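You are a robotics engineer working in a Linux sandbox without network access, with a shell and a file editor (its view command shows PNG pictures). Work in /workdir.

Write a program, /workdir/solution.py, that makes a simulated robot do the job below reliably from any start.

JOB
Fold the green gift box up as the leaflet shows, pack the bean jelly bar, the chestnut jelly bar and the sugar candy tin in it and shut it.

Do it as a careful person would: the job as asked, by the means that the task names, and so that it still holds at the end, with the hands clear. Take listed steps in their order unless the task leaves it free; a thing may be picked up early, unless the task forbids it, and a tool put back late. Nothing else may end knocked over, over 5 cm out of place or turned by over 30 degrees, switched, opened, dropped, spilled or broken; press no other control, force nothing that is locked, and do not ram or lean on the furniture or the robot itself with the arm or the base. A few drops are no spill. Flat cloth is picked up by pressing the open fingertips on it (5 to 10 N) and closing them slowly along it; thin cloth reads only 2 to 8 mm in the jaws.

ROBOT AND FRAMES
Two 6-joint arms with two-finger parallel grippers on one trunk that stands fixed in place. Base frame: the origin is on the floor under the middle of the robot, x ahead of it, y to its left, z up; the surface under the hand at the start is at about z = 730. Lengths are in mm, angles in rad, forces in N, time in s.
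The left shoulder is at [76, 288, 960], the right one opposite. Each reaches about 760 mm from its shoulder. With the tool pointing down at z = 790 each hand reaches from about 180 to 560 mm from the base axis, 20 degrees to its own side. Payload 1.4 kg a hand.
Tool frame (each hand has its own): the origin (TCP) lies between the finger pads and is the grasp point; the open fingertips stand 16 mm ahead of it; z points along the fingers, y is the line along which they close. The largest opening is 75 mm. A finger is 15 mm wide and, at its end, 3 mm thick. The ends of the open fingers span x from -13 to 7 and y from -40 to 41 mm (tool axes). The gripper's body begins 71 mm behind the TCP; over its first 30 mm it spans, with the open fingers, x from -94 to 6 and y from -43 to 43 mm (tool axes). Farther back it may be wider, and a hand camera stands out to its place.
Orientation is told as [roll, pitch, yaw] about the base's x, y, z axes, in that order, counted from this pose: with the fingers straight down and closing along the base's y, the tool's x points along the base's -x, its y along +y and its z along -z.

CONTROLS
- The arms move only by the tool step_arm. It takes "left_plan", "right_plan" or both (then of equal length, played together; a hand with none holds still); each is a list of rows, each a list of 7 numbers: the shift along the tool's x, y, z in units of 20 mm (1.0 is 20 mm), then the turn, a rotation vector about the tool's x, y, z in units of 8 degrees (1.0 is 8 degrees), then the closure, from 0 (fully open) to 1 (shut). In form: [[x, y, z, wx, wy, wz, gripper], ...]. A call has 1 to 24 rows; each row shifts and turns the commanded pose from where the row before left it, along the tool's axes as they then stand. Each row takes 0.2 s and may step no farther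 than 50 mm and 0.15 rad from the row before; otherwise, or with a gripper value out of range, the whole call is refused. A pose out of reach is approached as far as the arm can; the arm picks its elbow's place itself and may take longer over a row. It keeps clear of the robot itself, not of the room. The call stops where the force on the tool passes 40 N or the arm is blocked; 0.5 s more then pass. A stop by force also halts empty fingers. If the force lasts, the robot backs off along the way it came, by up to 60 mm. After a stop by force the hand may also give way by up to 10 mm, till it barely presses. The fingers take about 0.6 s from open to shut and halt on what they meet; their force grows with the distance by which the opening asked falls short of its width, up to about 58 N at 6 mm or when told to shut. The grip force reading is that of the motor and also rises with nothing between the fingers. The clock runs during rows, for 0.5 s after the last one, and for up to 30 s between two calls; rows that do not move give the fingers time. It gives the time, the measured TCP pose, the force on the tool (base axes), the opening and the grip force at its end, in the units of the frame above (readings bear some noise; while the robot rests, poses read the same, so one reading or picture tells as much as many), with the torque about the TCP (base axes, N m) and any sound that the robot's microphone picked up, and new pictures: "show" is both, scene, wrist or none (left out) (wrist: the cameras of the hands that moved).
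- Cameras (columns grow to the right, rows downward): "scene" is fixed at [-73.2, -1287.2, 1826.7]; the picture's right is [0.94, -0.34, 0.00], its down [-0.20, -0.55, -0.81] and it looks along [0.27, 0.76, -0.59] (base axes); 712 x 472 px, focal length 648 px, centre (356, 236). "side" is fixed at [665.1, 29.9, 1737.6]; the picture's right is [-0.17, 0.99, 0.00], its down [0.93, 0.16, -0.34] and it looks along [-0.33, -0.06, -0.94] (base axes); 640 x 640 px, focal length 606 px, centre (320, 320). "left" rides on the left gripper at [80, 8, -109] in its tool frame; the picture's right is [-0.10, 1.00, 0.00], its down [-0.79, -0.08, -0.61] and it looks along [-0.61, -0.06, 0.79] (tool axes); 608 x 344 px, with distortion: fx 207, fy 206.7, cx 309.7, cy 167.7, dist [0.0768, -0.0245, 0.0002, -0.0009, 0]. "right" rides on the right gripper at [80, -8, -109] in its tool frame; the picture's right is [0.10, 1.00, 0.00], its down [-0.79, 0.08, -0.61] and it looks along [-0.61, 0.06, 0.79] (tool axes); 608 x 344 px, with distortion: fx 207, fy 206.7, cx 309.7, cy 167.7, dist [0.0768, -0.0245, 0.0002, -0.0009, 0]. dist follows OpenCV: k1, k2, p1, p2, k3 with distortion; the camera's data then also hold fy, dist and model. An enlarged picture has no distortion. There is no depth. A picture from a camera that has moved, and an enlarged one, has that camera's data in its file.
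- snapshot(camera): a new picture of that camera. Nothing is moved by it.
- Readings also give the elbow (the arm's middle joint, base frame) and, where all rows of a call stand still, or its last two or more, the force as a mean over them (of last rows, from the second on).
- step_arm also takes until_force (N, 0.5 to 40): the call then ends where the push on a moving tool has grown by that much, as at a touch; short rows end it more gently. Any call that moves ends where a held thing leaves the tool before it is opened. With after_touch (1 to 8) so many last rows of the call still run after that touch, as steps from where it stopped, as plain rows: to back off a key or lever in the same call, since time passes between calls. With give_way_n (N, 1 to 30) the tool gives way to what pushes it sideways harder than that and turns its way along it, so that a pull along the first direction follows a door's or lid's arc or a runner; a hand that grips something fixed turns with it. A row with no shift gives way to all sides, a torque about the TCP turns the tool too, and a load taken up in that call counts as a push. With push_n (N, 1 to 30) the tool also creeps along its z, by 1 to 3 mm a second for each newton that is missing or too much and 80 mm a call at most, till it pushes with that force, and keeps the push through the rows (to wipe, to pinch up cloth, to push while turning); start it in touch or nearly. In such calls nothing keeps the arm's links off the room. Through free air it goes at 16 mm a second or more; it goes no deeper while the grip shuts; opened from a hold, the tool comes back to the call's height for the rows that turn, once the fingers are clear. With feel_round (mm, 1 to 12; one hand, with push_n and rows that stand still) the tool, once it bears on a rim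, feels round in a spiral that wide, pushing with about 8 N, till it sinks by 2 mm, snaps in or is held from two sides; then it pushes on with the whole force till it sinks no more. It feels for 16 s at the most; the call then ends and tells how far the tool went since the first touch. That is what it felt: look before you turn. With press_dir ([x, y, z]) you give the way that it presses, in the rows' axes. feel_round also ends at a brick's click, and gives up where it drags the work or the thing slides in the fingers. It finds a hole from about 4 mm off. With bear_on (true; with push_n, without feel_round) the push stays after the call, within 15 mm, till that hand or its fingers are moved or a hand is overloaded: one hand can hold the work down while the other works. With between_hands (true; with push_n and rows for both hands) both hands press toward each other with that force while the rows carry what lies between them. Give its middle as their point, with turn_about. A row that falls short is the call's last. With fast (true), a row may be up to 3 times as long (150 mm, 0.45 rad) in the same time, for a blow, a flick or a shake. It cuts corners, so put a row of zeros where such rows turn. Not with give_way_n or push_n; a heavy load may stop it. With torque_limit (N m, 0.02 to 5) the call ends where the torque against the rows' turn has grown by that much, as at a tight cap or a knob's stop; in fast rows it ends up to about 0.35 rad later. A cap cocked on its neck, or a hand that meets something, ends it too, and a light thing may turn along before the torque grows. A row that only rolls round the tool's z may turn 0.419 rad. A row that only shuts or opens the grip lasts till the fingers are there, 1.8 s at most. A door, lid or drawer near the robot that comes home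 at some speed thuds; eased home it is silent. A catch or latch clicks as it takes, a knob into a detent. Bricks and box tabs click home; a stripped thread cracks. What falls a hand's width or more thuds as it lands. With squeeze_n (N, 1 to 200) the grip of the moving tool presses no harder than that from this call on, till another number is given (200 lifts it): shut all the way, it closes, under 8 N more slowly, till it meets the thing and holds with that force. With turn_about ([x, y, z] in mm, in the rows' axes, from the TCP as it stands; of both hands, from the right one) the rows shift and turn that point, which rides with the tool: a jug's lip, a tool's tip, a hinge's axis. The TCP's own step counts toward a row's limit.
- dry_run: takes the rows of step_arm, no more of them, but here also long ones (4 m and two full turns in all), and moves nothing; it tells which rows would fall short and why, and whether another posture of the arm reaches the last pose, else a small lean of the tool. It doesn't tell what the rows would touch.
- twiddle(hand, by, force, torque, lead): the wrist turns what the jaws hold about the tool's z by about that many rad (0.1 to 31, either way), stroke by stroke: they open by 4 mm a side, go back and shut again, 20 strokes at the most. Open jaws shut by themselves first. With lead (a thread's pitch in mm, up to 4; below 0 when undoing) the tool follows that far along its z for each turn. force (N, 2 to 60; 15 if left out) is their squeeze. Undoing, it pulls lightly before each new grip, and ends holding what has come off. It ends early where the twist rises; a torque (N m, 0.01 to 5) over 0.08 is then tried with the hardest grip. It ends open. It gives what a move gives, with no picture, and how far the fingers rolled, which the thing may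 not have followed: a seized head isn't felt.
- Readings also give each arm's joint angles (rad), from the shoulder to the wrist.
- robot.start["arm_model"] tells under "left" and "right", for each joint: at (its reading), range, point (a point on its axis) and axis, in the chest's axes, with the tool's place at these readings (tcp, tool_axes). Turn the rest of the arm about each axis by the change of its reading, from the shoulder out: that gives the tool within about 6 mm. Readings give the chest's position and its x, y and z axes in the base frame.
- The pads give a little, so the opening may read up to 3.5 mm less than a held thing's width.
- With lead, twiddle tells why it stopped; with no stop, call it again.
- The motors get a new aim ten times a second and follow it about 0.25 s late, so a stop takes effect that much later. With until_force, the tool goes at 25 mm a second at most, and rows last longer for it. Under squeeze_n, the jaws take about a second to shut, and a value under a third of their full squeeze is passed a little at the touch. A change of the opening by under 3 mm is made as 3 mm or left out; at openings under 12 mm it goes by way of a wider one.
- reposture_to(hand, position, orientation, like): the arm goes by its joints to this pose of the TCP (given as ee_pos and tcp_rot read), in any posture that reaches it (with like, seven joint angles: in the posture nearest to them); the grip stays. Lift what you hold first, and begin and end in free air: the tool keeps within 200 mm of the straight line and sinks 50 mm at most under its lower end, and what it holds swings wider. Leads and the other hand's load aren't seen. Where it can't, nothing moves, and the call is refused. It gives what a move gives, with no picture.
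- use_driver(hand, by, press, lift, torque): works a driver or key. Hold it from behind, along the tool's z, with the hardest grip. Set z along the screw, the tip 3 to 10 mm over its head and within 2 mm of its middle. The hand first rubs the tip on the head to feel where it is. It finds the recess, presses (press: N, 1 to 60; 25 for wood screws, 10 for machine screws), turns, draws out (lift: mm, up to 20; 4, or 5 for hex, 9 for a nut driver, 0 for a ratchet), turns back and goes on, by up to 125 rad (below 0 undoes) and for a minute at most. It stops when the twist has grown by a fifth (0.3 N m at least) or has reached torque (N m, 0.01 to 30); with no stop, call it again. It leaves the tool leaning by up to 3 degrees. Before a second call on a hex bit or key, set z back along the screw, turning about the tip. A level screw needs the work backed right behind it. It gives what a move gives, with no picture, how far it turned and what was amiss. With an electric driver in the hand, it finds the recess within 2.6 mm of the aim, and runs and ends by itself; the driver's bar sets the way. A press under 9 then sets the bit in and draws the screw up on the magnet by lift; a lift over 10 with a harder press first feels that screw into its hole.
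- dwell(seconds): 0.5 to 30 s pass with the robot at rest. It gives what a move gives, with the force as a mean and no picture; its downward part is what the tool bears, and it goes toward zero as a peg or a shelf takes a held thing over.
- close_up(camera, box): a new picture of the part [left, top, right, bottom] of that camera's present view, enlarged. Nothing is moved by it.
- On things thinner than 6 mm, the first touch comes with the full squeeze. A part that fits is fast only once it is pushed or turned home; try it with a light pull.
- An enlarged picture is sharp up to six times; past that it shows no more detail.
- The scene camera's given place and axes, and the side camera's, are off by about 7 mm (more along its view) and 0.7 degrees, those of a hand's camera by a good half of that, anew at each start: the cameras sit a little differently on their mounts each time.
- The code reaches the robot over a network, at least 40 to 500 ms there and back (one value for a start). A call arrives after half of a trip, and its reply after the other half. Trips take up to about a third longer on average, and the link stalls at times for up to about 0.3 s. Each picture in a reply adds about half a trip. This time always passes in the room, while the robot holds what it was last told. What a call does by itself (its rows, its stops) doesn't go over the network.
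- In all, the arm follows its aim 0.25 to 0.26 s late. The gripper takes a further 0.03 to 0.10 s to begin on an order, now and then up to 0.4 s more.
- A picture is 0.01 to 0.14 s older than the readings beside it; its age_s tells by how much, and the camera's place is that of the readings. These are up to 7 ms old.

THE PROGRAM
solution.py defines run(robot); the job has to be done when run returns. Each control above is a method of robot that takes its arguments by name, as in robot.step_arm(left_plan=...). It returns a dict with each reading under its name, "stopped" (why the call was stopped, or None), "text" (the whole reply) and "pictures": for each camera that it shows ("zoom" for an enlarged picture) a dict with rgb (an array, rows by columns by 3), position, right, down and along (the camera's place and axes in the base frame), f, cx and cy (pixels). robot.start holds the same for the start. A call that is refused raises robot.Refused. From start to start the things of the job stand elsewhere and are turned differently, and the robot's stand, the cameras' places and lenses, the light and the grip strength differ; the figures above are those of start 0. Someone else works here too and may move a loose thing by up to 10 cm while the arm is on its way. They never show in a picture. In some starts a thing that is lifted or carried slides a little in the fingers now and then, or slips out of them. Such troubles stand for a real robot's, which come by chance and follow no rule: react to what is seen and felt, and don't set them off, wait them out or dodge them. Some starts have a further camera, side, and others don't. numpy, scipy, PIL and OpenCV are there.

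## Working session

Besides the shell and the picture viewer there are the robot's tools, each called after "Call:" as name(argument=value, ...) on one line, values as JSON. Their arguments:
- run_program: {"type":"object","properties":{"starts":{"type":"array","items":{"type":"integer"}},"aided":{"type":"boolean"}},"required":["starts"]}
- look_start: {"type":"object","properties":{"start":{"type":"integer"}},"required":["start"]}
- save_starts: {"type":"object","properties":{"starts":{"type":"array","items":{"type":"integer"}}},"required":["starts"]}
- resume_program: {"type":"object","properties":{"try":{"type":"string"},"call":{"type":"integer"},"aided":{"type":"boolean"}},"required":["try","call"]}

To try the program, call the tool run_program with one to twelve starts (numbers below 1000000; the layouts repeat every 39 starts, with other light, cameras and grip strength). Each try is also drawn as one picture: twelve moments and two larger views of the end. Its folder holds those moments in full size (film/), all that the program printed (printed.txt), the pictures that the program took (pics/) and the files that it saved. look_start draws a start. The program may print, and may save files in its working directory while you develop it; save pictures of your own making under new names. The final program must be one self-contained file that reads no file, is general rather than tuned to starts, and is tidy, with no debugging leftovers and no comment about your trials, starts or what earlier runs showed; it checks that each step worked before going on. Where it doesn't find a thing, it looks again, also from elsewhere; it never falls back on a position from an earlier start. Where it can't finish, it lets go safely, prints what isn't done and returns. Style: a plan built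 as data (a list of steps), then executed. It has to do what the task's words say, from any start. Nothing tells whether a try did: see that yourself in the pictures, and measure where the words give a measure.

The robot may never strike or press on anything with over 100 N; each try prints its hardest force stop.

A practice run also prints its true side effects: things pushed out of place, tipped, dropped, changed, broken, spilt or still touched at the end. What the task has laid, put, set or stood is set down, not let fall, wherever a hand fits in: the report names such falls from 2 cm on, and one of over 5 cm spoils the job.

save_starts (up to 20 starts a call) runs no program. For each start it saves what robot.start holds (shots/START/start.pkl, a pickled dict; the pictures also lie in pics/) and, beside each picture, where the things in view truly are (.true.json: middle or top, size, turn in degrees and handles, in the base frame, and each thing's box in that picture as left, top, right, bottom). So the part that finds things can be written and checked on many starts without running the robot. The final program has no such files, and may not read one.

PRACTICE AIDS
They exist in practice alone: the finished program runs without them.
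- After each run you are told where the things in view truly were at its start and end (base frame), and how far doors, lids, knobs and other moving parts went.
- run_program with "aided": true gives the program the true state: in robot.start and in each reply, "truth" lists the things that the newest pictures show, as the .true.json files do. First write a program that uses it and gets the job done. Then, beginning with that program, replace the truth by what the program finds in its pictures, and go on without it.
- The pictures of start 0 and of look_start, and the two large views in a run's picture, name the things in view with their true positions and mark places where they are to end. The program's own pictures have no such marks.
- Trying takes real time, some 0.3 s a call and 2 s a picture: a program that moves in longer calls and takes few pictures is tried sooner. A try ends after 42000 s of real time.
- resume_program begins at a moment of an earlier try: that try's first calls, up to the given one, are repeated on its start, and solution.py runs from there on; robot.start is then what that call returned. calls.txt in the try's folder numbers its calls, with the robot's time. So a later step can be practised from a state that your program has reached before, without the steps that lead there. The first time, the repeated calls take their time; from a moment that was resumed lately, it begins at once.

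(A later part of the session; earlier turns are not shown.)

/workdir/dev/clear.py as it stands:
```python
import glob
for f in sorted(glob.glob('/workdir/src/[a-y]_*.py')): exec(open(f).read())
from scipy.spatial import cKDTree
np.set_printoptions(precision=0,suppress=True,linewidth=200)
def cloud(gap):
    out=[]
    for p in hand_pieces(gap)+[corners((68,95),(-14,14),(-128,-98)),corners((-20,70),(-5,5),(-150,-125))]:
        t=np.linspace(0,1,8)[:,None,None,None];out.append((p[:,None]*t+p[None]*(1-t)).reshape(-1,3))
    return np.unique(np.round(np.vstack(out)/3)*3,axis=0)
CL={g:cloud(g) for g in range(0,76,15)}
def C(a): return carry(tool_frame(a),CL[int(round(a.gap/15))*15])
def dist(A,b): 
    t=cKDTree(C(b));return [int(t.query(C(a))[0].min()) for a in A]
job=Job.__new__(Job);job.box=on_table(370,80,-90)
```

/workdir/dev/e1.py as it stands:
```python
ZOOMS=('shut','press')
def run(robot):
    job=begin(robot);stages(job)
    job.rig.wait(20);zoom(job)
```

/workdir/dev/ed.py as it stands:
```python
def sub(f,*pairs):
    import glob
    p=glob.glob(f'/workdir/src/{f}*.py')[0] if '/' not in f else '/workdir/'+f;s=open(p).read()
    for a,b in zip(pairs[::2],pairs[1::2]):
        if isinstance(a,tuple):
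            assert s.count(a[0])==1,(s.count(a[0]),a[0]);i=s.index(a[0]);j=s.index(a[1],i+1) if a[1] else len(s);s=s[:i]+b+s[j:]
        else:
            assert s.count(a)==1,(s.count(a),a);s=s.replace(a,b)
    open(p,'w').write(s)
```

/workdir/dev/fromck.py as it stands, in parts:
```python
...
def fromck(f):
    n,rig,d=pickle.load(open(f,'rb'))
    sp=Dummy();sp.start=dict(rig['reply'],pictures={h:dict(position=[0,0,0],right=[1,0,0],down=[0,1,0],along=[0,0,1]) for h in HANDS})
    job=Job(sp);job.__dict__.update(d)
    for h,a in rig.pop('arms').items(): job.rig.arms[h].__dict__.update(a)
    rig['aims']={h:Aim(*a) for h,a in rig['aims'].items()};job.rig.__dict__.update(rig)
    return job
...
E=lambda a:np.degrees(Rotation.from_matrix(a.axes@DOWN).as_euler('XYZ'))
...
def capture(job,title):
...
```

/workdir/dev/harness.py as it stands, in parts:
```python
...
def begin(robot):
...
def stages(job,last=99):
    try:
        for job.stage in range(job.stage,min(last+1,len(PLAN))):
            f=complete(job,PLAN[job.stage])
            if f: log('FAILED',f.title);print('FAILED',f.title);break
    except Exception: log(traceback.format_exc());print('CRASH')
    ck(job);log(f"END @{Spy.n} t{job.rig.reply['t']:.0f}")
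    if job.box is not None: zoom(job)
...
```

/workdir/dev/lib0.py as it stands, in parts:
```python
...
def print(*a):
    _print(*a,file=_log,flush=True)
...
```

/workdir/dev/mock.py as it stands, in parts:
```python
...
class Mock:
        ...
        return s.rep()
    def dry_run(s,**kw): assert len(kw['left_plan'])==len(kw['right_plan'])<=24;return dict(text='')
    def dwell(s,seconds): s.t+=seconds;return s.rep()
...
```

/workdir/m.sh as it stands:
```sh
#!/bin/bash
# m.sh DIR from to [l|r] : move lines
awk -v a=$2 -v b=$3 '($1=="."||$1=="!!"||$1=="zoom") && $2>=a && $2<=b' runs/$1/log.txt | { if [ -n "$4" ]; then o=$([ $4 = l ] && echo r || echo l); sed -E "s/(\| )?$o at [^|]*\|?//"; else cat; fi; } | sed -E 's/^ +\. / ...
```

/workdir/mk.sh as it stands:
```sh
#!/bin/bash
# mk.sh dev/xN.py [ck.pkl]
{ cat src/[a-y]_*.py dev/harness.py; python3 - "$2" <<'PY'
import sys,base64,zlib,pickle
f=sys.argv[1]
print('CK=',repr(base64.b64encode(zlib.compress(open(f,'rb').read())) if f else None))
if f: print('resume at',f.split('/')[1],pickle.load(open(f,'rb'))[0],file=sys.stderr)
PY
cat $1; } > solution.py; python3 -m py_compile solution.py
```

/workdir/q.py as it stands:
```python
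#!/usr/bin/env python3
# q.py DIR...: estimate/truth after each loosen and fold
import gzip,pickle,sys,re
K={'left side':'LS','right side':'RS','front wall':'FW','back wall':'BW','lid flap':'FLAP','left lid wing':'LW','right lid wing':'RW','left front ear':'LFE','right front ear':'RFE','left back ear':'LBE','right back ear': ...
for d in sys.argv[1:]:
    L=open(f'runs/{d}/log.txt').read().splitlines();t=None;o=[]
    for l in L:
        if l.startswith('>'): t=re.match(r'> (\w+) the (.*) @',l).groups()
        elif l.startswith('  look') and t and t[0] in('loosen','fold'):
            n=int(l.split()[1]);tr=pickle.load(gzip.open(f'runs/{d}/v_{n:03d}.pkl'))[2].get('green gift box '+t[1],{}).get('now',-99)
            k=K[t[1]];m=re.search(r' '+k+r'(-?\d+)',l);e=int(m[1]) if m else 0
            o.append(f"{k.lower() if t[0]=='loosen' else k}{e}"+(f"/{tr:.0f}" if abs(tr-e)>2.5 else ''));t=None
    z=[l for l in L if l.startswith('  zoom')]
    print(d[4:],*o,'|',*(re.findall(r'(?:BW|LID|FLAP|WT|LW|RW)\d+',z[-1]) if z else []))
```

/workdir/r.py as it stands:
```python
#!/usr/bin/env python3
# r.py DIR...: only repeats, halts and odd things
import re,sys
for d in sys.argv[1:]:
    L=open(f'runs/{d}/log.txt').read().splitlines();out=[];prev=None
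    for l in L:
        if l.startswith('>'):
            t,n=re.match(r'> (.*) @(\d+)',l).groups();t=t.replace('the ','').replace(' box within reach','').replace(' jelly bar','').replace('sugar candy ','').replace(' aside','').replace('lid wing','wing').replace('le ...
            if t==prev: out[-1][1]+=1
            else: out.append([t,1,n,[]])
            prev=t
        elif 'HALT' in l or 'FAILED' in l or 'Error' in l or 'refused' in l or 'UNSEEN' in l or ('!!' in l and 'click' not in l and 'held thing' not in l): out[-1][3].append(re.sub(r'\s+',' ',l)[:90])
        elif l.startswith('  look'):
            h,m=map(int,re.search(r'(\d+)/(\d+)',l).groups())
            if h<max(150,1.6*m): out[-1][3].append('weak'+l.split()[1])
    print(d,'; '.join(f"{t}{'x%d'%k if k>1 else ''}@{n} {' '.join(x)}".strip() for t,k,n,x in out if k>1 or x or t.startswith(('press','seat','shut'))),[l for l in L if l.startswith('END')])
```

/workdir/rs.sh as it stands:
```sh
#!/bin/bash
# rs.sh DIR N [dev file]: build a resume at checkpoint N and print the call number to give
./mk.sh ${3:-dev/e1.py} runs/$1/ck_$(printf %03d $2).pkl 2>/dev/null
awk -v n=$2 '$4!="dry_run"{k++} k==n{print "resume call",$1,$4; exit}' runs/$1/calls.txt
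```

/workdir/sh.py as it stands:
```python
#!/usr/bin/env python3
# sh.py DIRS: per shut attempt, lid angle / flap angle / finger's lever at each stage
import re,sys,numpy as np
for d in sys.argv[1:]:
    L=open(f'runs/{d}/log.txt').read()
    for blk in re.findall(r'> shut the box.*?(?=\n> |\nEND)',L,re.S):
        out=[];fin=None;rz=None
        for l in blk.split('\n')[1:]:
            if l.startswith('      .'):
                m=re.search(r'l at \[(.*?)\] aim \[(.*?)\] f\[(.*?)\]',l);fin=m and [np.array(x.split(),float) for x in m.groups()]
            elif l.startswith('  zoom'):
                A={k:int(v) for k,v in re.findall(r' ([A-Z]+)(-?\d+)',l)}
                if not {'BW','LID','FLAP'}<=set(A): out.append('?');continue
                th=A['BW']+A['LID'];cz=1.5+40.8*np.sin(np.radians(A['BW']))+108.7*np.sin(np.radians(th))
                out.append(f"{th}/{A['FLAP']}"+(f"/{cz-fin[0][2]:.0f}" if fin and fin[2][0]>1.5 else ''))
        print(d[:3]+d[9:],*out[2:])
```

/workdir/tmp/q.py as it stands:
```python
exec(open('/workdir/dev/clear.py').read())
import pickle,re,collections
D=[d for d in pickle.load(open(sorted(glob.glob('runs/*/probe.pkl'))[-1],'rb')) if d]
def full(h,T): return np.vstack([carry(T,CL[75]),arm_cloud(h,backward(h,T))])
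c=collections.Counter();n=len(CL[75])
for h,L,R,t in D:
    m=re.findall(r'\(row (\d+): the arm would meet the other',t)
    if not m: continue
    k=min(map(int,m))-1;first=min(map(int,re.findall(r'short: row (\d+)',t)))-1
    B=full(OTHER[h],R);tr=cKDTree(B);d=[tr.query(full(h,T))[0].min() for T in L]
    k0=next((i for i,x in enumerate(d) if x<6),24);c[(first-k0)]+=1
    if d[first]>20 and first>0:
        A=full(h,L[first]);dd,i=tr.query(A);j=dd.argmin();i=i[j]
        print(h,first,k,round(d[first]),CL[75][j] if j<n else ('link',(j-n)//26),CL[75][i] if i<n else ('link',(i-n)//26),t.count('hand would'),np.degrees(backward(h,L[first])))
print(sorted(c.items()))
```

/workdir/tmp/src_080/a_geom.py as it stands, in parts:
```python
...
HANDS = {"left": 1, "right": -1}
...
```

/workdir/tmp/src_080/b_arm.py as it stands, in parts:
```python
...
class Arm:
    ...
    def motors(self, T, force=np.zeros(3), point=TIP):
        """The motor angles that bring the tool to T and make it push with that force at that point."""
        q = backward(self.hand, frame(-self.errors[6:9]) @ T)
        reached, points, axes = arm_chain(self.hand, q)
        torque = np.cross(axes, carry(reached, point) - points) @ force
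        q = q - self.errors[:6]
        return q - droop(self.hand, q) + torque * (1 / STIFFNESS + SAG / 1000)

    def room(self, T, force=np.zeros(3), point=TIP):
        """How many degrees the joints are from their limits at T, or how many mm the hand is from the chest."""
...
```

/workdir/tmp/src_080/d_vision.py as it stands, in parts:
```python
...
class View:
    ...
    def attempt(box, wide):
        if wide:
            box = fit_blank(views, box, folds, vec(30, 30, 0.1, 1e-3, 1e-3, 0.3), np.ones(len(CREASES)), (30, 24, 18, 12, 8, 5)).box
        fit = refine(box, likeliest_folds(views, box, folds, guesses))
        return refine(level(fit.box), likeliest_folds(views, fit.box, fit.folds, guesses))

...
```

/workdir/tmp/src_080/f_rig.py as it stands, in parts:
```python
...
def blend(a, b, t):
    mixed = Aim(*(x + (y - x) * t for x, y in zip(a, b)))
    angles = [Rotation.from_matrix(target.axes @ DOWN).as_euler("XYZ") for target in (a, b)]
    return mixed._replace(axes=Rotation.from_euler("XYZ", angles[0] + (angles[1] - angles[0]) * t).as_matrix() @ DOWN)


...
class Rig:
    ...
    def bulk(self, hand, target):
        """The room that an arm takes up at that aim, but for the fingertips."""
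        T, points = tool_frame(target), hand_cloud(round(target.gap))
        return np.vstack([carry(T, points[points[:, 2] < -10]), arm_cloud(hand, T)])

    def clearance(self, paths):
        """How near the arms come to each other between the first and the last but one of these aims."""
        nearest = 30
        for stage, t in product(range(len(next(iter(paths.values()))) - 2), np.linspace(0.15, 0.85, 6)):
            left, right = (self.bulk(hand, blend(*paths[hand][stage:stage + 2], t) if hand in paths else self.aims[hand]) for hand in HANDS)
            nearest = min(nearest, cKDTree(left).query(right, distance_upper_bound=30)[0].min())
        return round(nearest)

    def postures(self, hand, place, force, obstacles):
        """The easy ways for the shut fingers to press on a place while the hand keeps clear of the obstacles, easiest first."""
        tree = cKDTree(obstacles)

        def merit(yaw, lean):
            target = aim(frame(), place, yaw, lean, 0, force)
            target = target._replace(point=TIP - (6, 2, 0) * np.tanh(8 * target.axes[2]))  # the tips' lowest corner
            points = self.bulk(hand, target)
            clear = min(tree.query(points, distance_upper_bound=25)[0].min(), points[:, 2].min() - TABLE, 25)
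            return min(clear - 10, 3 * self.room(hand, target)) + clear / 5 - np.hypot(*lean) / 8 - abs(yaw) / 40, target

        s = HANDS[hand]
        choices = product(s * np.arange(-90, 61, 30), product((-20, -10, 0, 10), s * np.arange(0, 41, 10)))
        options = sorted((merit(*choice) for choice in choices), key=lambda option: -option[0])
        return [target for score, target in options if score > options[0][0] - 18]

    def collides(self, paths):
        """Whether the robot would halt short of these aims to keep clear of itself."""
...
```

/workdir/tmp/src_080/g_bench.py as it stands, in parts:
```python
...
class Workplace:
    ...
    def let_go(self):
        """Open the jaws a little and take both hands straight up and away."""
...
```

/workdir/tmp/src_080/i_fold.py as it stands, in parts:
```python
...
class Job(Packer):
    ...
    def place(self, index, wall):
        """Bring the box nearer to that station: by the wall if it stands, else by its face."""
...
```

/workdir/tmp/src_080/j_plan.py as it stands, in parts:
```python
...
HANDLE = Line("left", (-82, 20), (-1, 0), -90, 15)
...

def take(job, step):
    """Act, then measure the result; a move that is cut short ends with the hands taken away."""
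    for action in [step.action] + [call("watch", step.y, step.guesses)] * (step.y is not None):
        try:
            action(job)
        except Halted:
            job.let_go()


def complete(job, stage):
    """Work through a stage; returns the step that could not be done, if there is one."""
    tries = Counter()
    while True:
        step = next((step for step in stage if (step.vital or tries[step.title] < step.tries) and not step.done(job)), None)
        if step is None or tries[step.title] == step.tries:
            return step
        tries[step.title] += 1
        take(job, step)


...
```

Call:
run_program(starts=[11,10,2,16], aided=true)

```text
start 11: the program ran to its end; ended at 1333 s after 536 calls; force stops 0; side effects: none; picture: runs/080_start11/film.png
truly, at the start (base frame, mm): green gift box middle [312.0, -97.0, 731.0], turned -72.0 degrees; bean jelly bar middle [414.0, 217.0, 739.0], turned -109.0 degrees; green gift box inside top [314.0, -96.0, 733.0], turned -72.0 degrees; chestnut jelly bar middle [215.0, 101.0, 739.0], turned -168.0 degrees; sugar candy tin middle [247.0, -330.0, 739.0], turned -138.0 degrees; green gift box left back ear middle [356.0, 25.0, 731.0], turned to 0.0 degrees (shut 90.0, open 0.0); green gift box left side middle [281.0, 1.0, 731.0], turned to 0.0 degrees (shut 90.0, open 0.0); green gift box left lid wing middle [433.0, 39.0, 731.0], turned to 0.0 degrees (shut 90.0, open 0.0); green gift box right side middle [343.0, -194.0, 731.0], turned to 0.0 degrees (shut 90.0, open 0.0); green gift box right front ear middle [266.0, -219.0, 731.0], turned to -0.0 degrees (shut 90.0, open 0.0); green gift box back wall middle [388.0, -72.0, 731.0], turned to -0.0 degrees (shut 90.0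, open 0.0); green gift box left front ear middle [203.0, -24.0, 731.0], turned to -0.0 degrees (shut 90.0, open 0.0); green gift box right back ear middle [419.0, -169.0, 731.0], turned to 0.0 degrees (shut 90.0, open 0.0); green gift box lid middle [459.0, -49.0, 731.0], turned to -0.0 degrees (shut 90.0, open 0.0); green gift box front wall middle [236.0, -121.0, 731.0], turned to -0.0 degrees (shut 90.0, open 0.0); green gift box wall top middle [213.0, -128.0, 731.0], turned to -0.0 degrees (shut 90.0, open 0.0)
truly, at the end (base frame, mm): green gift box middle [412.0, 111.0, 731.0], turned -179.0 degrees; bean jelly bar middle [437.0, 90.0, 742.0], turned -179.0 degrees; green gift box inside top [412.0, 110.0, 733.0], turned -179.0 degrees; sugar candy tin middle [372.0, 107.0, 742.0], turned 175.0 degrees; green gift box wall top middle [411.0, 167.0, 773.0], turned to 89.6 degrees (shut 90.0, open 0.0); green gift box lid middle [412.0, 104.0, 772.0], turned to 93.1 degrees (shut 90.0, open 0.0); green gift box lid flap middle [411.0, 159.0, 756.0], turned to 86.2 degrees (shut 90.0, open 0.0); green gift box inner wall middle [411.0, 164.0, 752.0], turned to 89.4 degrees (shut 90.0, open 0.0); green gift box front wall middle [411.0, 171.0, 752.0], turned to 89.3 degrees (shut 90.0, open 0.0); green gift box right front ear middle [355.0, 166.0, 752.0], turned to 89.5 degrees (shut 90.0, open 0.0); green gift box right lid wing middle [336.0, 105.0, 758.0], turned to 93.5 degrees (shut 90.0, open 0.0); green gift box back wall middle [413.0, 51.0, 752.0], turned to 86.9 degrees (shut 90.0, open 0.0); green gift box right side middle [330.0, 110.0, 752.0], turned to 89.6 degrees (shut 90.0, open 0.0); green gift box left back ear middle [471.0, 56.0, 752.0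], turned to 89.3 degrees (shut 90.0, open 0.0); green gift box right back ear middle [354.0, 54.0, 752.0], turned to 89.3 degrees (shut 90.0, open 0.0); green gift box left lid wing middle [489.0, 108.0, 758.0], turned to 88.1 degrees (shut 90.0, open 0.0)
truly, parts that move: green gift box left back ear turns from 90 (shut) to 0 (open) degrees: 0 at the start, -10 to 156.4 on the way, 89.3 at the end; green gift box left side turns from 90 (shut) to 0 (open) degrees: 0 at the start, 0 to 139.1 on the way, 89.1 at the end; green gift box left lid wing turns from 90 (shut) to 0 (open) degrees: 0 at the start, -0.1 to 148.3 on the way, 88.1 at the end; green gift box right side turns from 90 (shut) to 0 (open) degrees: 0 at the start, 0 to 145.9 on the way, 89.6 at the end; green gift box right front ear turns from 90 (shut) to 0 (open) degrees: -0 at the start, -27.9 to 147.8 on the way, 89.5 at the end; green gift box back wall turns from 90 (shut) to 0 (open) degrees: -0 at the start, -0.1 to 90.6 on the way, 86.9 at the end; green gift box left front ear turns from 90 (shut) to 0 (open) degrees: -0 at the start, -10.1 to 148.9 on the way, 89.5 at the end; green gift box right back ear turns from 90 (shut) to 0 (open) degrees: 0 at the start, -27.9 to 154.8 on the way, 89.3 at the end

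start 10: the program ran to its end; ended at 1179 s after 469 calls; force stops 1, the hardest at 40 N; side effects: none; picture: runs/080_start10/film.png
truly, at the start (base frame, mm): green gift box middle [486.0, 63.0, 731.0], turned 83.0 degrees; bean jelly bar middle [499.0, 284.0, 739.0], turned -82.0 degrees; green gift box inside top [484.0, 64.0, 733.0], turned 83.0 degrees; chestnut jelly bar middle [592.0, 258.0, 739.0], turned 74.0 degrees; sugar candy tin middle [509.0, -166.0, 739.0], turned 121.0 degrees; green gift box left lid wing middle [319.0, -9.0, 731.0], turned to 0.0 degrees (shut 90.0, open 0.0); green gift box left back ear middle [395.0, -28.0, 731.0], turned to 0.0 degrees (shut 90.0, open 0.0); green gift box lid middle [333.0, 82.0, 731.0], turned to -0.0 degrees (shut 90.0, open 0.0); green gift box left side middle [474.0, -38.0, 731.0], turned to 0.0 degrees (shut 90.0, open 0.0); green gift box back wall middle [407.0, 73.0, 731.0], turned to -0.0 degrees (shut 90.0, open 0.0); green gift box lid flap middle [263.0, 91.0, 731.0], turned to -0.0 degrees (shut 90.0, open 0.0); green gift box left front ear middle [554.0, -48.0, 731.0], turned to -0.0 degrees (shut 90.0, open 0.0); green gift box right lid wing middle [342.0, 174.0, 731.0], turned to 0.0 degrees (shut 90.0, open 0.0); green gift box right back ear middle [420.0, 174.0, 731.0], turned to 0.0 degrees (shut 90.0, open 0.0); green gift box front wall middle [565.0, 54.0, 731.0], turned to -0.0 degrees (shut 90.0, open 0.0); green gift box right side middle [498.0, 165.0, 731.0], turned to -0.0 degrees (shut 90.0, open 0.0)
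truly, at the end (base frame, mm): green gift box middle [417.0, 103.0, 731.0], turned 167.0 degrees; bean jelly bar middle [438.0, 73.0, 742.0], turned -14.0 degrees; green gift box inside top [417.0, 101.0, 733.0], turned 167.0 degrees; chestnut jelly bar middle [448.0, 113.0, 742.0], turned 166.0 degrees; green gift box wall top middle [430.0, 158.0, 772.0], turned to 93.5 degrees (shut 90.0, open 0.0); green gift box lid middle [416.0, 96.0, 772.0], turned to 93.2 degrees (shut 90.0, open 0.0); green gift box right front ear middle [376.0, 170.0, 752.0], turned to 89.5 degrees (shut 90.0, open 0.0); green gift box lid flap middle [428.0, 150.0, 756.0], turned to 86.2 degrees (shut 90.0, open 0.0); green gift box inner wall middle [429.0, 154.0, 752.0], turned to 85.5 degrees (shut 90.0, open 0.0); green gift box front wall middle [431.0, 161.0, 752.0], turned to 89.3 degrees (shut 90.0, open 0.0); green gift box right lid wing middle [344.0, 116.0, 758.0], turned to 99.2 degrees (shut 90.0, open 0.0); green gift box right side middle [338.0, 122.0, 752.0], turned to 89.7 degrees (shut 90.0, open 0.0); green gift box back wall middle [404.0, 45.0, 752.0], turned to 86.9 degrees (shut 90.0, open 0.0); green gift box left back ear middle [461.0, 35.0, 752.0], turned to 89.3 degrees (shut 90.0, open 0.0); green gift box left front ear middle [485.0, 145.0, 752.0], turned to 89.5 degrees (shut 90.0, open 0.0); green gift box right back ear middle [348.0, 62.0, 752.0], turned to 89.3 degrees (shut 90.0, open 0.0)
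truly, parts that move: green gift box left lid wing turns from 90 (shut) to 0 (open) degrees: 0 at the start, 0 to 163.5 on the way, 97.1 at the end; green gift box left back ear turns from 90 (shut) to 0 (open) degrees: 0 at the start, -11.5 to 146.4 on the way, 89.3 at the end; green gift box lid turns from 90 (shut) to 0 (open) degrees: -0 at the start, -2.5 to 93.2 on the way, 93.2 at the end; green gift box left side turns from 90 (shut) to 0 (open) degrees: 0 at the start, 0 to 139.8 on the way, 89.6 at the end; green gift box back wall turns from 90 (shut) to 0 (open) degrees: -0 at the start, -0.6 to 90.6 on the way, 86.9 at the end; green gift box lid flap turns from 90 (shut) to 0 (open) degrees: -0 at the start, -0 to 120.7 on the way, 86.2 at the end; green gift box left front ear turns from 90 (shut) to 0 (open) degrees: -0 at the start, -11.6 to 148.6 on the way, 89.5 at the end; green gift box right lid wing turns from 90 (shut) to 0 (open) degrees: 0 at the start, -1.5 to 167.5 on the way, 99.2 at the end

start 2: the program ran to its end; ended at 1175 s after 473 calls; force stops 0; side effects: none; picture: runs/080_start2/film.png
truly, at the start (base frame, mm): green gift box middle [261.0, 85.0, 731.0], turned -112.0 degrees; bean jelly bar middle [236.0, 272.0, 739.0], turned -22.0 degrees; green gift box inside top [263.0, 85.0, 733.0], turned -112.0 degrees; chestnut jelly bar middle [360.0, 344.0, 739.0], turned 177.0 degrees; sugar candy tin middle [241.0, -150.0, 739.0], turned -16.0 degrees; green gift box right side middle [222.0, -9.0, 731.0], turned to 0.0 degrees (shut 90.0, open 0.0); green gift box right back ear middle [296.0, -39.0, 731.0], turned to 0.0 degrees (shut 90.0, open 0.0); green gift box back wall middle [335.0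, 55.0, 731.0], turned to -0.0 degrees (shut 90.0, open 0.0); green gift box right front ear middle [147.0, 22.0, 731.0], turned to -0.0 degrees (shut 90.0, open 0.0); green gift box right lid wing middle [371.0, -59.0, 731.0], turned to 0.0 degrees (shut 90.0, open 0.0); green gift box front wall middle [187.0, 116.0, 731.0], turned to -0.0 degrees (shut 90.0, open 0.0); green gift box lid middle [404.0, 27.0, 731.0], turned to -0.0 degrees (shut 90.0, open 0.0); green gift box wall top middle [165.0, 125.0, 731.0], turned to -0.0 degrees (shut 90.0, open 0.0); green gift box inner wall middle [144.0, 134.0, 731.0], turned to -0.0 degrees (shut 90.0, open 0.0); green gift box left side middle [300.0, 180.0, 731.0], turned to 0.0 degrees (shut 90.0, open 0.0); green gift box left back ear middle [373.0, 150.0, 731.0], turned to 0.0 degrees (shut 90.0, open 0.0)
truly, at the end (base frame, mm): green gift box middle [411.0, 99.0, 731.0], turned 176.0 degrees; green gift box inside top [411.0, 97.0, 733.0], turned 176.0 degrees; chestnut jelly bar middle [439.0, 112.0, 742.0], turned 176.0 degrees; sugar candy tin middle [372.0, 95.0, 742.0], turned -107.0 degrees; green gift box wall top middle [414.0, 154.0, 772.0], turned to 94.9 degrees (shut 90.0, open 0.0); green gift box lid middle [410.0, 91.0, 772.0], turned to 93.4 degrees (shut 90.0, open 0.0); green gift box lid flap middle [414.0, 146.0, 756.0], turned to 86.0 degrees (shut 90.0, open 0.0); green gift box front wall middle [415.0, 158.0, 752.0], turned to 89.3 degrees (shut 90.0, open 0.0); green gift box inner wall middle [414.0, 151.0, 752.0], turned to 84.1 degrees (shut 90.0, open 0.0); green gift box back wall middle [407.0, 38.0, 752.0], turned to 86.9 degrees (shut 90.0, open 0.0); green gift box right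 lid wing middle [335.0, 99.0, 757.0], turned to 94.3 degrees (shut 90.0, open 0.0); green gift box left front ear middle [470.0, 151.0, 752.0], turned to 89.5 degrees (shut 90.0, open 0.0); green gift box left back ear middle [465.0, 39.0, 752.0], turned to 89.3 degrees (shut 90.0, open 0.0); green gift box right side middle [329.0, 104.0, 752.0], turned to 89.8 degrees (shut 90.0, open 0.0); green gift box right back ear middle [349.0, 46.0, 752.0], turned to 89.3 degrees (shut 90.0, open 0.0); green gift box left lid wing middle [487.0, 89.0, 757.0], turned to 92.3 degrees (shut 90.0, open 0.0)
truly, parts that move: green gift box right side turns from 90 (shut) to 0 (open) degrees: 0 at the start, 0 to 145.5 on the way, 89.8 at the end; green gift box right back ear turns from 90 (shut) to 0 (open) degrees: 0 at the start, -26.8 to 154.1 on the way, 89.3 at the end; green gift box back wall turns from 90 (shut) to 0 (open) degrees: -0 at the start, -0.1 to 90.6 on the way, 86.9 at the end; green gift box right front ear turns from 90 (shut) to 0 (open) degrees: -0 at the start, -26.8 to 144.9 on the way, 89.5 at the end; green gift box right lid wing turns from 90 (shut) to 0 (open) degrees: 0 at the start, 0 to 159 on the way, 94.3 at the end; green gift box front wall turns from 90 (shut) to 0 (open) degrees: -0 at the start, -0 to 89.6 on the way, 89.3 at the end; green gift box lid turns from 90 (shut) to 0 (open) degrees: -0 at the start, -2.3 to 93.4 on the way, 93.4 at the end; green gift box wall top turns from 90 (shut) to 0 (open) degrees: -0 at the start, -0 to 97.4 on the way, 94.9 at the end

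start 16: the program ran to its end; ended at 1457 s after 575 calls; force stops 0; side effects: none; picture: runs/080_start16/film.png
truly, at the start (base frame, mm): green gift box middle [322.0, 27.0, 731.0], turned -109.0 degrees; bean jelly bar middle [241.0, 302.0, 739.0], turned 149.0 degrees; green gift box inside top [324.0, 26.0, 733.0], turned -109.0 degrees; chestnut jelly bar middle [401.0, 359.0, 739.0], turned -171.0 degrees; sugar candy tin middle [350.0, -218.0, 739.0], turned 16.0 degrees; green gift box right side middle [290.0, -70.0, 731.0], turned to 0.0 degrees (shut 90.0, open 0.0); green gift box right front ear middle [213.0, -44.0, 731.0], turned to -0.0 degrees (shut 90.0, open 0.0); green gift box front wall middle [247.0, 52.0, 731.0], turned to -0.0 degrees (shut 90.0, open 0.0); green gift box right back ear middle [365.0, -95.0, 731.0], turned to 0.0 degrees (shut 90.0, open 0.0); green gift box wall top middle [224.0, 60.0, 731.0], turned to -0.0 degrees (shut 90.0, open 0.0); green gift box left front ear middle [278.0, 149.0, 731.0], turned to -0.0 degrees (shut 90.0, open 0.0); green gift box inner wall middle [202.0, 67.0, 731.0], turned to 0.0 degrees (shut 90.0, open 0.0); green gift box back wall middle [398.0, 1.0, 731.0], turned to -0.0 degrees (shut 90.0, open 0.0); green gift box left side middle [355.0, 123.0, 731.0], turned to 0.0 degrees (shut 90.0, open 0.0); green gift box right lid wing middle [441.0, -111.0, 731.0], turned to 0.0 degrees (shut 90.0, open 0.0); green gift box lid middle [469.0, -23.0, 731.0], turned to -0.0 degrees (shut 90.0, open 0.0)
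truly, at the end (base frame, mm): green gift box middle [406.0, 86.0, 731.0], turned -168.0 degrees; bean jelly bar middle [440.0, 70.0, 742.0], turned -168.0 degrees; green gift box inside top [406.0, 84.0, 733.0], turned -168.0 degrees; chestnut jelly bar middle [429.0, 109.0, 742.0], turned -168.0 degrees; sugar candy tin middle [368.0, 74.0, 742.0], turned 31.0 degrees; green gift box wall top middle [394.0, 140.0, 772.0], turned to 93.5 degrees (shut 90.0, open 0.0); green gift box lid flap middle [396.0, 132.0, 756.0], turned to 86.1 degrees (shut 90.0, open 0.0); green gift box front wall middle [393.0, 144.0, 752.0], turned to 89.3 degrees (shut 90.0, open 0.0); green gift box inner wall middle [395.0, 137.0, 752.0], turned to 85.5 degrees (shut 90.0, open 0.0); green gift box lid middle [407.0, 79.0, 772.0], turned to 93.2 degrees (shut 90.0, open 0.0); green gift box back wall middle [418.0, 27.0, 752.0], turned to 86.9 degrees (shut 90.0, open 0.0); green gift box right front ear middle [339.0, 129.0, 752.0], turned to 89.5 degrees (shut 90.0, open 0.0); green gift box right back ear middle [360.0, 19.0, 752.0], turned to 89.3 degrees (shut 90.0, open 0.0); green gift box left front ear middle [449.0, 152.0, 752.0], turned to 89.5 degrees (shut 90.0, open 0.0); green gift box left back ear middle [474.0, 43.0, 752.0], turned to 89.3 degrees (shut 90.0, open 0.0); green gift box right lid wing middle [332.0, 65.0, 757.0], turned to 93.6 degrees (shut 90.0, open 0.0)
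truly, parts that move: green gift box right side turns from 90 (shut) to 0 (open) degrees: 0 at the start, -0.4 to 143.8 on the way, 90 at the end; green gift box right front ear turns from 90 (shut) to 0 (open) degrees: -0 at the start, -22.3 to 148 on the way, 89.5 at the end; green gift box front wall turns from 90 (shut) to 0 (open) degrees: -0 at the start, -0 to 90 on the way, 89.3 at the end; green gift box right back ear turns from 90 (shut) to 0 (open) degrees: 0 at the start, -22.3 to 157.8 on the way, 89.3 at the end; green gift box wall top turns from 90 (shut) to 0 (open) degrees: -0 at the start, -0 to 97.8 on the way, 93.5 at the end; green gift box left front ear turns from 90 (shut) to 0 (open) degrees: -0 at the start, -2.4 to 149.4 on the way, 89.5 at the end; green gift box inner wall turns from 90 (shut) to 0 (open) degrees: 0 at the start, 0 to 108 on the way, 85.5 at the end; green gift box back wall turns from 90 (shut) to 0 (open) degrees: -0 at the start, -0.6 to 90.7 on the way, 86.9 at the end
```

```bash
cd /workdir; D=$(cd runs; ls -d 080_*); ./r.py $D; ./q.py $D; ./sh.py $D
```

```text
080_start10 set tinx2@45; layx5@66  !! 77 stopped in row 12 (left hand): the force on the tool passed its limit at 40 N (the; fold Lsidex2@118; pack chestnut@377  sweet 391 chest UNSEEN; shut box@410; press lid home@438 ['END @448 t1152']
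080_start11 set tinx2@45; layx4@67; fold Lsidex2@109; seat tabs@292; fold Lwingx2@326; shut box@471; press lid home@499 ['END @509 t1308']
080_start16 set tinx2@36; layx3@57; loosen Lsidex4@81  !! 89 left hand out of reach, approached as far as the arm can: row 7 (row 7: the arm wou  !! 89 right hand out of reach, approached as far as the arm can: row 7 (row 7: the arm wo  HALT 89 a pose was out of reach  !! 101 left hand out of reach, approached as far as the arm can: row 7 (row 7: the arm wo  !! 101 right hand out of reach, approached as far as the arm can: row 7 (row 7: the arm w  HALT 101 a pose was out of reach  !! 113 left hand out of reach, approached as far as the arm can: row 7 (row 7: the arm wo  !! 113 right hand out of reach, approached as far as the arm can: row 7 (row 7: the arm w  HALT 113 a pose was out of reach  !! 125 left hand out of reach, approached as far as the arm can: row 7 (row 7: the arm wo  !! 125 right hand out of reach, approached as far as the arm can: row 7 (row 7: the arm w  HALT 125 a pose was out of reach; fold Lsidex2@129; fold Lsidex2@252; layx2@318; fold Lwingx2@347; pack chestnutx2@460  HALT 466 stopped in row 7 (left hand): the held thing left the tool; the commanded pose i; shut box@505; press lid home@533 ['END @543 t1432']
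080_start2 set tinx2@36; layx3@57; fold Lsidex2@92; fold Lwingx2@267; shut box@411; press lid home@439 ['END @449 t1147']
start10 ls11 LS19 LS84 RS84 LFE87 RFE85 LBE87 RBE93 fw10 LS85 lw13 LW99 RW99 bw4/10 FLAP66/69 BW35/39 | RW99 FLAP86 LID93 BW87 WT94
start11 ls10/13 LS20 LS83 rs16 RS87 LFE88 RFE87 LBE93 RBE91 fw11 LS84 lw10/14 LW21 LW89 RW95 bw6/10 FLAP71/68 BW33/39 | WT90 BW87 RW94 LID93 FLAP86
start16 LS23/28 LS82 rs16 RS86 LFE88 RFE87 LBE92 RBE92 fw10 LS82 LS82 lw6/14 LW17 LW99 RW94 bw6/10 FLAP66 BW36/40 | RW94 WT94 BW87 LID93 FLAP86
start2 ls10/13 LS20/23 LS82 rs16 RS87 LFE88 RFE85 LBE92 RBE90 fw9 LS83 lw10/14 LW14/21 LW94 RW95 bw7/10 FLAP70 BW37 | RW94 BW87 WT95 LID93 FLAP86
08010 153/64 151/100/22 150/113/27 150/117/26 166/118/24 175/89 176/89 ?
08011 156/66 151/92/20 151/104/22 152/116/23 167/116/25 178/88 179/87 179/87
08016 155/63 151/87/19 151/105/22 150/113/29 168/111/22 177/88 177/88 ?
0802 154/66 150/98/22 149/112/26 149/120/29 164/121/27 175/89 176/89 ?
```

```bash
cd /workdir && awk '/> loosen the left side @81/,/> loosen the left side @9/' runs/080_start16/log.txt | cut -c1-210 | sed -E 's/ +/ /g; s/\.([] ])/\1/g'; ./s.py 080_start16 93 150 | sed 's/!![^|]*//' | cut -c1-200; ./m.sh 080_start10 66 82; python3 - <<'EOF'
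exec(open('/workdir/dev/fromck.py').read())
job=fromck('/workdir/runs/080_start16/ck_081.pkl');g=capture(job,'loosen the left side');print(job.box[:2,3],len(g['pins']),[E(p) for p in g['pins'][:8]])
EOF
```

```text
> loosen the left side @81 t179
 dry ['8, 9 ']
  83 l at [-16 106 -3] aim [-12 107 4] f[ 0 0 -13] F[ 1 1 13] g0
  84 r at [ 16 -117 4] aim [ 12 -123 0] f[ 0 7 -3] F[ 1 -6 4] g63 | l at [-15 102 -3] aim [-12 107 4] f[ 0 -4 -13] F[-0 2 12] g0
  86 r at [ 14 -59 145] aim [ 12 -62 148] f[ 0 6 -4] F[ 0 -7 3] g64 | l at [-15 103 -2] aim [-12 107 4] f[ 0 -3 -13] F[-2 -1 13] g0
  87 r at [ 12 -138 60] aim [ 12 -135 59] f[0 0 0] F[-0 2 -1] g63 | l at [-16 107 -2] aim [-12 107 4] f[ 0 0 -13] F[-2 -1 10] g0
  88 l at [-12 108 22] aim [-12 107 18] f[0 0 0] F[-2 -2 2] g0
 !! 89 left hand out of reach, approached as far as the arm can: row 7 (row 7: the arm would meet the other arm; short by 10.0 mm and 0.07 rad)
 !! 89 right hand out of reach, approached as far as the arm can: row 7 (row 7: the arm would meet the other arm; short by 5.0 mm and 0.07 rad)
 HALT 89 a pose was out of reach
  90 l at [-18 93 87] aim [-23 89 88] f[0 0 0] F[-4 -4 -0] g24 | r at [ 27 -97 82] aim [ 29 -93 85] f[0 0 0] F[-0 1 -0] g75
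> loosen the left side @93 t215
080_start16 
loosen left side @93 dry ['8, 9 '] 
loosen left side @105 dry ['8, 9 '] 
loosen left side @117 dry ['8, 9 '] 
fold left side @129 |141 554/14 [386 -36] -72 LS23
fold left side @141 |161 539/21 [386 -36] -72 LS82
68 l at [14 -104 3] aim [10 -100 3] f[0 0 -5] F[1 -1 7] g0 | r at [92 66 2] aim [90 60 3] f[0 0 -5] F[1 1 7] g0
69 l at [111 -71 5] aim [117 -67 3] f[2 1 -5] F[-3 -2 5] g0 | r at [34 94 2] aim [31 90 3] f[-2 0 -5] F[0 -1 4] g0
70 l at [118 -68 4] aim [128 -66 3] f[2 1 -5] F[-3 -2 6] g0 | r at [33 95 2] aim [30 91 3] f[-2 0 -5] F[4 2 5] g0
71 l at [119 -68 11] aim [117 -67 12] f[0 0 0] F[3 -1 -1] g0 | r at [30 88 12] aim [31 90 12] f[0 0 0] F[-5 -3 -2] g0
76 l at [-69 -106 3] aim [-70 -100 3] f[0 0 -5] F[1 -1 8] g0 | r at [136 42 2] aim [130 40 3] f[0 0 -5] F[1 1 7] g0
 !! 77 stopped in row 12 (left hand): the force on the tool passed its limit at 40 N (the readings are from after the stop); the commanded pose is now the measured one
78 l at [22 -145 2] aim [28 -142 3] f[2 0 -5] F[-4 0 6] g0 | r at [100 95 2] aim [102 90 3] f[-2 2 -5] F[4 -2 7] g0
79 l at [23 -145 2] aim [35 -146 3] f[2 0 -5] F[-6 -1 4] g0 | r at [100 95 3] aim [111 87 3] f[-2 2 -5] F[0 0 5] g0
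80 l at [30 -145 11] aim [28 -142 12] f[0 0 0] F[-1 1 -4] g0 | r at [98 92 10] aim [102 90 12] f[0 0 0] F[-1 0 -1] g0
[383. -38.] 25 [array([-20.,   0.,   0.]), array([-10.,  10.,  61.]), array([-30.,   0., -30.]), array([-20.,  10.,  32.]), array([-30.,   0.,   0.]), array([-30.,  10., -57.]), array([-30.,   0., -60.]), array([-30.,  10.,   3.])]
```

```bash
cd /workdir && python3 - <<'EOF'
exec(open('/workdir/dev/fromck.py').read())
job=fromck('/workdir/runs/080_start10/ck_074.pkl')
job.travel=lambda **k:None
def mv(speed,options=None,**p):
    if speed==60:
        for a in p['left']: print(a.place,E(a),np.degrees(job.rig.motors('left',a)),round(job.rig.room('left',a)))
        print(job.rig.arms['left'].errors[:6]*57.3)
job.move=mv
job.place(0,HANDLE)
EOF
sed -n '/^def slide_spots/,/^def [a-z]*(/p' src/e_scene.py src/c_blank.py src/a_geom.py | head -30; grep -n 'def between' -A8 src/*.py
```

```text
[494. 202. 733.] [-18.  -5.  -1.] [ -5.  57.  82.  42. -18.   6.] 42
[474. 205. 733.] [-18.  -5.  -1.] [ -4.  53.  90.  38. -18.   6.] 46
[452. 205. 733.] [-18.  -5.  -1.] [ -5.  49.  97.  34. -18.   6.] 50
[431. 203. 733.] [-18.  -5.  -1.] [ -5.  45. 104.  30. -18.   7.] 54
[409. 198. 733.] [-18.  -5.  -1.] [ -6.  42. 111.  27. -19.   8.] 57
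[388. 191. 733.] [-18.  -5.  -1.] [ -8.  39. 117.  23. -19.   9.] 53
[-0. -0. -0. -1.  2. -0.]
def slide_spots(poses, front):
    """A spot on the blank for each hand that stays on the table, within reach and apart from the other in all poses."""
    spots = corners(np.arange(-130, 231, 20), np.arange(-100, 101, 20), [CARD])
    spots = spots[np.any([inside(panel[3], spots[:, :2]) for panel in PANELS.values()], 0)
                  & (np.linalg.norm(spots[:, None, :2] - EDGE_PLACE[EDGE_CUT], axis=2).min(1) > 14)]
    places = np.array([carry(pose, spots)[:, :2] for pose in poses])
    ahead = np.minimum(places[..., 0] - 280, 4 * (places[..., 0] - front - 20))
    ease = [np.minimum(500 - np.linalg.norm(places - (30, 245 * s), axis=2), ahead).min(0) for s in HANDS.values()]
    apart = (places[:, :, None, 1] - places[:, None, :, 1]).min(0) - 70
    span = np.linalg.norm(spots[:, None] - spots, axis=2)
    score = np.minimum(np.minimum(ease[0][:, None], ease[1]), np.minimum(apart, 30)) + np.minimum(span, 230) / 4
    return spots[list(np.unravel_index(score.argmax(), score.shape))]



import re
from collections import Counter, namedtuple
from functools import cached_property, lru_cache
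from itertools import product
from operator import methodcaller as call

import cv2
import numpy as np
from scipy.ndimage import maximum_filter1d
from scipy.optimize import least_squares
from scipy.spatial import cKDTree
from scipy.spatial.transform import Rotation

# ---------------------------------------------------------------- geometry

src/c_blank.py:92:def between(start, goal):
src/c_blank.py-93-    """Poses of the flat blank as its middle goes straight from one pose to the other and it turns evenly."""
src/c_blank.py-94-    a, b, twist = carry(start, MIDDLE), carry(goal, MIDDLE), wrap(yaw_of(goal) - yaw_of(start))
src/c_blank.py-95-    count = 2 + int(max(abs(twist) / 8, np.linalg.norm(b - a) / 25))
src/c_blank.py-96-    return [frame(a + (b - a) * t, rz(yaw_of(start) + twist * t)) @ frame(-MIDDLE) for t in np.linspace(0, 1, count)]
src/c_blank.py-97-
src/c_blank.py-98-
src/c_blank.py-99-def slide_spots(poses, front):
src/c_blank.py-100-    """A spot on the blank for each hand that stays on the table, within reach and apart from the other in all poses."""
```

```bash
cd /workdir && python3 - <<'EOF'
exec(open('dev/ed.py').read())
sub('f',('    def clearance(self, paths):','    def postures('),'''    def clearance(self, paths):
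        """How near the arms come to each other between the first and the last but one of these aims; less if the robot would halt."""
        tracks = {hand: [blend(a, b, t) for a, b in zip(path, path[1:-1]) for t in np.linspace(0.15, 0.85, 6)] for hand, path in paths.items()}
        nearest = 30
        for targets in zip(*tracks.values()):
            aims = {**self.aims, **dict(zip(tracks, targets))}
            left, right = (self.bulk(hand, aims[hand]) for hand in HANDS)
            nearest = min(nearest, cKDTree(left).query(right, distance_upper_bound=30)[0].min())
        return round(nearest) - 20 * self.collides(tracks)

''')
sub('j',('def take(job, step):','def complete('),'''def attempt(job, action):
    """Whether the action ran to its end; if it is cut short, the hands are taken away."""
    try:
        action(job)
    except Halted:
        job.let_go()
        return False
    return True


def take(job, step):
    """Act, then measure the result."""
    attempt(job, step.action)
    for _ in range(3):
        if step.y is None or attempt(job, call("watch", step.y, step.guesses)):
            break


''')
sub('dev/mock.py',"assert len(kw['left_plan'])==len(kw['right_plan'])<=24;","assert len({len(v) for v in kw.values()})==1 and all(len(v)<=24 for v in kw.values());")
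EOF
timeout 300 python3 dev/mock.py 16 last=3; ./rs.sh 080_start16 81 dev/e2.py >/dev/null; cat > dev/e6.py <<'EOF'
def run(robot):
    job=begin(robot);stages(job,2)
EOF
./rs.sh 080_start16 81 dev/e6.py
```

```text
== 16 front 158.0 stations [array([386., -54.]), array([418.,  92.]), array([418.,  54.])]
set the sugar candy ti t73 cpu1 {lleaf: (12)}
fold the right front e t296 cpu1 {leased: (-10 [-53 29 125 21  5 111] npfloat64(1700))}
fold the left back ear t327 cpu1 {reased: (-10 [23 86 14 84 -3 -9] npfloat64(4240))}
t 357
resume call 81 snapshot
```

Call:
resume_program(try="080_start16", call=81, aided=true)

```text
start 16: the program ran to its end; ended at 444 s after 123 calls; force stops 0; side effects: none; picture: runs/081_start16/film.png
truly, at the start (base frame, mm): green gift box middle [322.0, 27.0, 731.0], turned -109.0 degrees; bean jelly bar middle [241.0, 302.0, 739.0], turned 149.0 degrees; green gift box inside top [324.0, 26.0, 733.0], turned -109.0 degrees; chestnut jelly bar middle [401.0, 359.0, 739.0], turned -171.0 degrees; sugar candy tin middle [350.0, -218.0, 739.0], turned 16.0 degrees; green gift box right side middle [290.0, -70.0, 731.0], turned to 0.0 degrees (shut 90.0, open 0.0); green gift box right front ear middle [213.0, -44.0, 731.0], turned to -0.0 degrees (shut 90.0, open 0.0); green gift box front wall middle [247.0, 52.0, 731.0], turned to -0.0 degrees (shut 90.0, open 0.0); green gift box right back ear middle [365.0, -95.0, 731.0], turned to 0.0 degrees (shut 90.0, open 0.0); green gift box wall top middle [224.0, 60.0, 731.0], turned to -0.0 degrees (shut 90.0, open 0.0); green gift box left front ear middle [278.0, 149.0, 731.0], turned to -0.0 degrees (shut 90.0, open 0.0); green gift box inner wall middle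 [202.0, 67.0, 731.0], turned to 0.0 degrees (shut 90.0, open 0.0); green gift box back wall middle [398.0, 1.0, 731.0], turned to -0.0 degrees (shut 90.0, open 0.0); green gift box left side middle [355.0, 123.0, 731.0], turned to 0.0 degrees (shut 90.0, open 0.0); green gift box right lid wing middle [441.0, -111.0, 731.0], turned to 0.0 degrees (shut 90.0, open 0.0); green gift box lid middle [469.0, -23.0, 731.0], turned to -0.0 degrees (shut 90.0, open 0.0)
truly, at the end (base frame, mm): green gift box middle [394.0, -42.0, 732.0], turned -161.0 degrees; bean jelly bar middle [308.0, 297.0, 739.0], turned 179.0 degrees; green gift box inside top [395.0, -44.0, 733.0], turned -161.0 degrees; chestnut jelly bar middle [401.0, 359.0, 739.0], turned -171.0 degrees; sugar candy tin middle [308.0, 371.0, 739.0], turned 23.0 degrees; green gift box right front ear middle [285.0, 7.0, 752.0], turned to -9.4 degrees (shut 90.0, open 0.0); green gift box wall top middle [361.0, 56.0, 732.0], turned to -0.0 degrees (shut 90.0, open 0.0); green gift box front wall middle [368.0, 34.0, 732.0], turned to 0.3 degrees (shut 90.0, open 0.0); green gift box inner wall middle [353.0, 78.0, 732.0], turned to 0.0 degrees (shut 90.0, open 0.0); green gift box right side middle [315.0, -69.0, 752.0], turned to 85.6 degrees (shut 90.0, open 0.0); green gift box left front ear middle [449.0, 63.0, 752.0], turned to -0.5 degrees (shut 90.0, open 0.0); green gift box right back ear middle [337.0, -144.0, 752.0], turned to -9.4 degrees (shut 90.0, open 0.0); green gift box back wall middle [420.0, -117.0, 731.0], turned to -0.0 degrees (shut 90.0, open 0.0); green gift box left side middle [475.0, -14.0, 752.0], turned to 79.4 degrees (shut 90.0, open 0.0); green gift box right lid wing middle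 [358.0, -220.0, 732.0], turned to 1.4 degrees (shut 90.0, open 0.0); green gift box lid middle [444.0, -188.0, 732.0], turned to 0.2 degrees (shut 90.0, open 0.0)
truly, parts that move: green gift box right side turns from 90 (shut) to 0 (open) degrees: 0 at the start, -0.1 to 143.7 on the way, 85.6 at the end; green gift box right front ear turns from 90 (shut) to 0 (open) degrees: -0 at the start, -21.8 to 0.5 on the way, -9.4 at the end; green gift box front wall turns from 90 (shut) to 0 (open) degrees: -0 at the start, -0 to 2 on the way, 0.3 at the end; green gift box right back ear turns from 90 (shut) to 0 (open) degrees: 0 at the start, -21.7 to 0.3 on the way, -9.4 at the end; green gift box wall top turns from 90 (shut) to 0 (open) degrees: -0 at the start, -0 to -0 on the way, -0 at the end; green gift box left front ear turns from 90 (shut) to 0 (open) degrees: -0 at the start, -0.5 to 0.8 on the way, -0.5 at the end; green gift box inner wall turns from 90 (shut) to 0 (open) degrees: 0 at the start, 0 to 0 on the way, 0 at the end; green gift box back wall turns from 90 (shut) to 0 (open) degrees: -0 at the start, -0.1 to 10.7 on the way, -0 at the end
```

```bash
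cd /workdir && ./s.py 081_start16 | cut -c1-220; cat src/[a-y]_*.py > tmp/final.py; cat > dev/unused.py <<'EOF'
import ast,sys,re
from collections import Counter
src=open(sys.argv[1]).read();t=ast.parse(src)
words=Counter(re.findall(r'[A-Za-z_]\w*',src));out=[]
for n in ast.walk(t):
    if isinstance(n,(ast.FunctionDef,ast.ClassDef)) and words[n.name]<2: out.append(('def',n.name))
    if isinstance(n,ast.alias) and words[n.asname or n.name]<2: out.append(('import',n.name))
    if isinstance(n,ast.Attribute) and isinstance(n.ctx,ast.Store) and not any(isinstance(m,ast.Attribute) and m.attr==n.attr and isinstance(m.ctx,ast.Load) for m in ast.walk(t)): out.append(('attr',n.attr))
    if isinstance(n,(ast.FunctionDef,ast.Module)):
        loads={m.id for m in ast.walk(n) if isinstance(m,ast.Name) and isinstance(m.ctx,ast.Load)}
        stores={m.id for b in n.body if not isinstance(b,(ast.FunctionDef,ast.ClassDef)) for m in ast.walk(b) if isinstance(m,ast.Name) and isinstance(m.ctx,ast.Store)}
        if isinstance(n,ast.FunctionDef): stores|={a.arg for a in n.args.args}
        out+=[(getattr(n,'name','top'),s) for s in stores-loads-{'_','self'}]
print(out,max(map(len,src.split('\n'))),sum(len(l)>140 for l in src.split('\n')),src.count('\n'))
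EOF
python3 dev/unused.py tmp/final.py; head -3 src/a_geom.py; grep -n '#' tmp/final.py | grep -v '# ------' | cut -c1-170
```

```text
081_start16 
loosen left side @81 dry ['8, 9 '] dry ['3 ', '3 '] |92 565/10 [387 -41] -70
loosen left side @92 dry ['8, 9 '] dry ['8 '] |103 556/10 [388 -42] -69
loosen left side @103 dry ['8, 9 '] |113 561/14 [390 -44] -69 LS10
lay @113 |121 542/8 [387 -41] -74
fold left side @121 |138 531/21 [384 -41] -71 LS80
loosen right side @138 |151 570/27 [382 -41] -71 RS12
fold right side @151 |176 637/122 [383 -41] -71 RS86 RFE-10 RBE-9 END @176 t441 zoom 178 [394, -42, 732], -71, 0) RBE-9 RFE-9 RS86 LS79
[('def', 'rx'), ('def', 'ry'), ('def', 'run')] 154 5 1879
import re
from collections import Counter, namedtuple
from functools import cached_property, lru_cache
118:SHOULDER_TORQUE = 6200.0  # N mm; with more, the shoulder lags so far that the arm counts as blocked
226:        self.errors = np.zeros(15)  # joint offsets, shift of the foot, shift and turn of the camera
257:# Box frame: origin on the table under the middle of the floor panel, u toward the lid, v to the left.
695:# A sweet looks the same when turned by its period; its berth is its place in the box, in the bench frame.
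823:# A place for a point of the tool, with the tool's axes, the jaws' gap and the force to push with.
923:            target = target._replace(point=TIP - (6, 2, 0) * np.tanh(8 * target.axes[2]))  # the tips' lowest corner
1050:# A place where the box is worked on. Its x is given against that of the table's front edge, so that the flaps on the
1051:# near side lie either well on the table or well over its edge. The fingers need the area of the table, the hands
1052:# need the room; to find it in front of the leaflet, the place may go back, go right and turn by the leeway.
1223:        if guesses and {"right side", "right lid wing"} & set(guesses[0]):  # from overhead, a near flap's angle does not show
1245:# The aims with which the jaws take a sweet and set it down, and where the sweet lies in the tool's frame between them.
1412:# A line on the table in the bench frame, with the hand that works across it and how that hand is turned.
1414:# A hand's path; steer, if given, yields it piece by piece, according to where the hand has got to.
1559:            end, hold = 52, 0  # with so little hold on the flap, it is only loosened further
1714:        self.folds.update({"back wall": 50, "lid": 45})  # as the lid will stand if it springs back
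1750:# In the bench frame the box's left side is the far one, its right side the near one, and the lid lies to the right.
1752:# After its action the box is measured from above that y, with guesses at how the folds have changed.
1753:# A step that is not vital is passed over once its tries are spent.
1807:# A back ear that stands open lies over the back wall and keeps it down.
1810:# Each stage is a list of steps; the first of them that is not done is the next to be taken.
```

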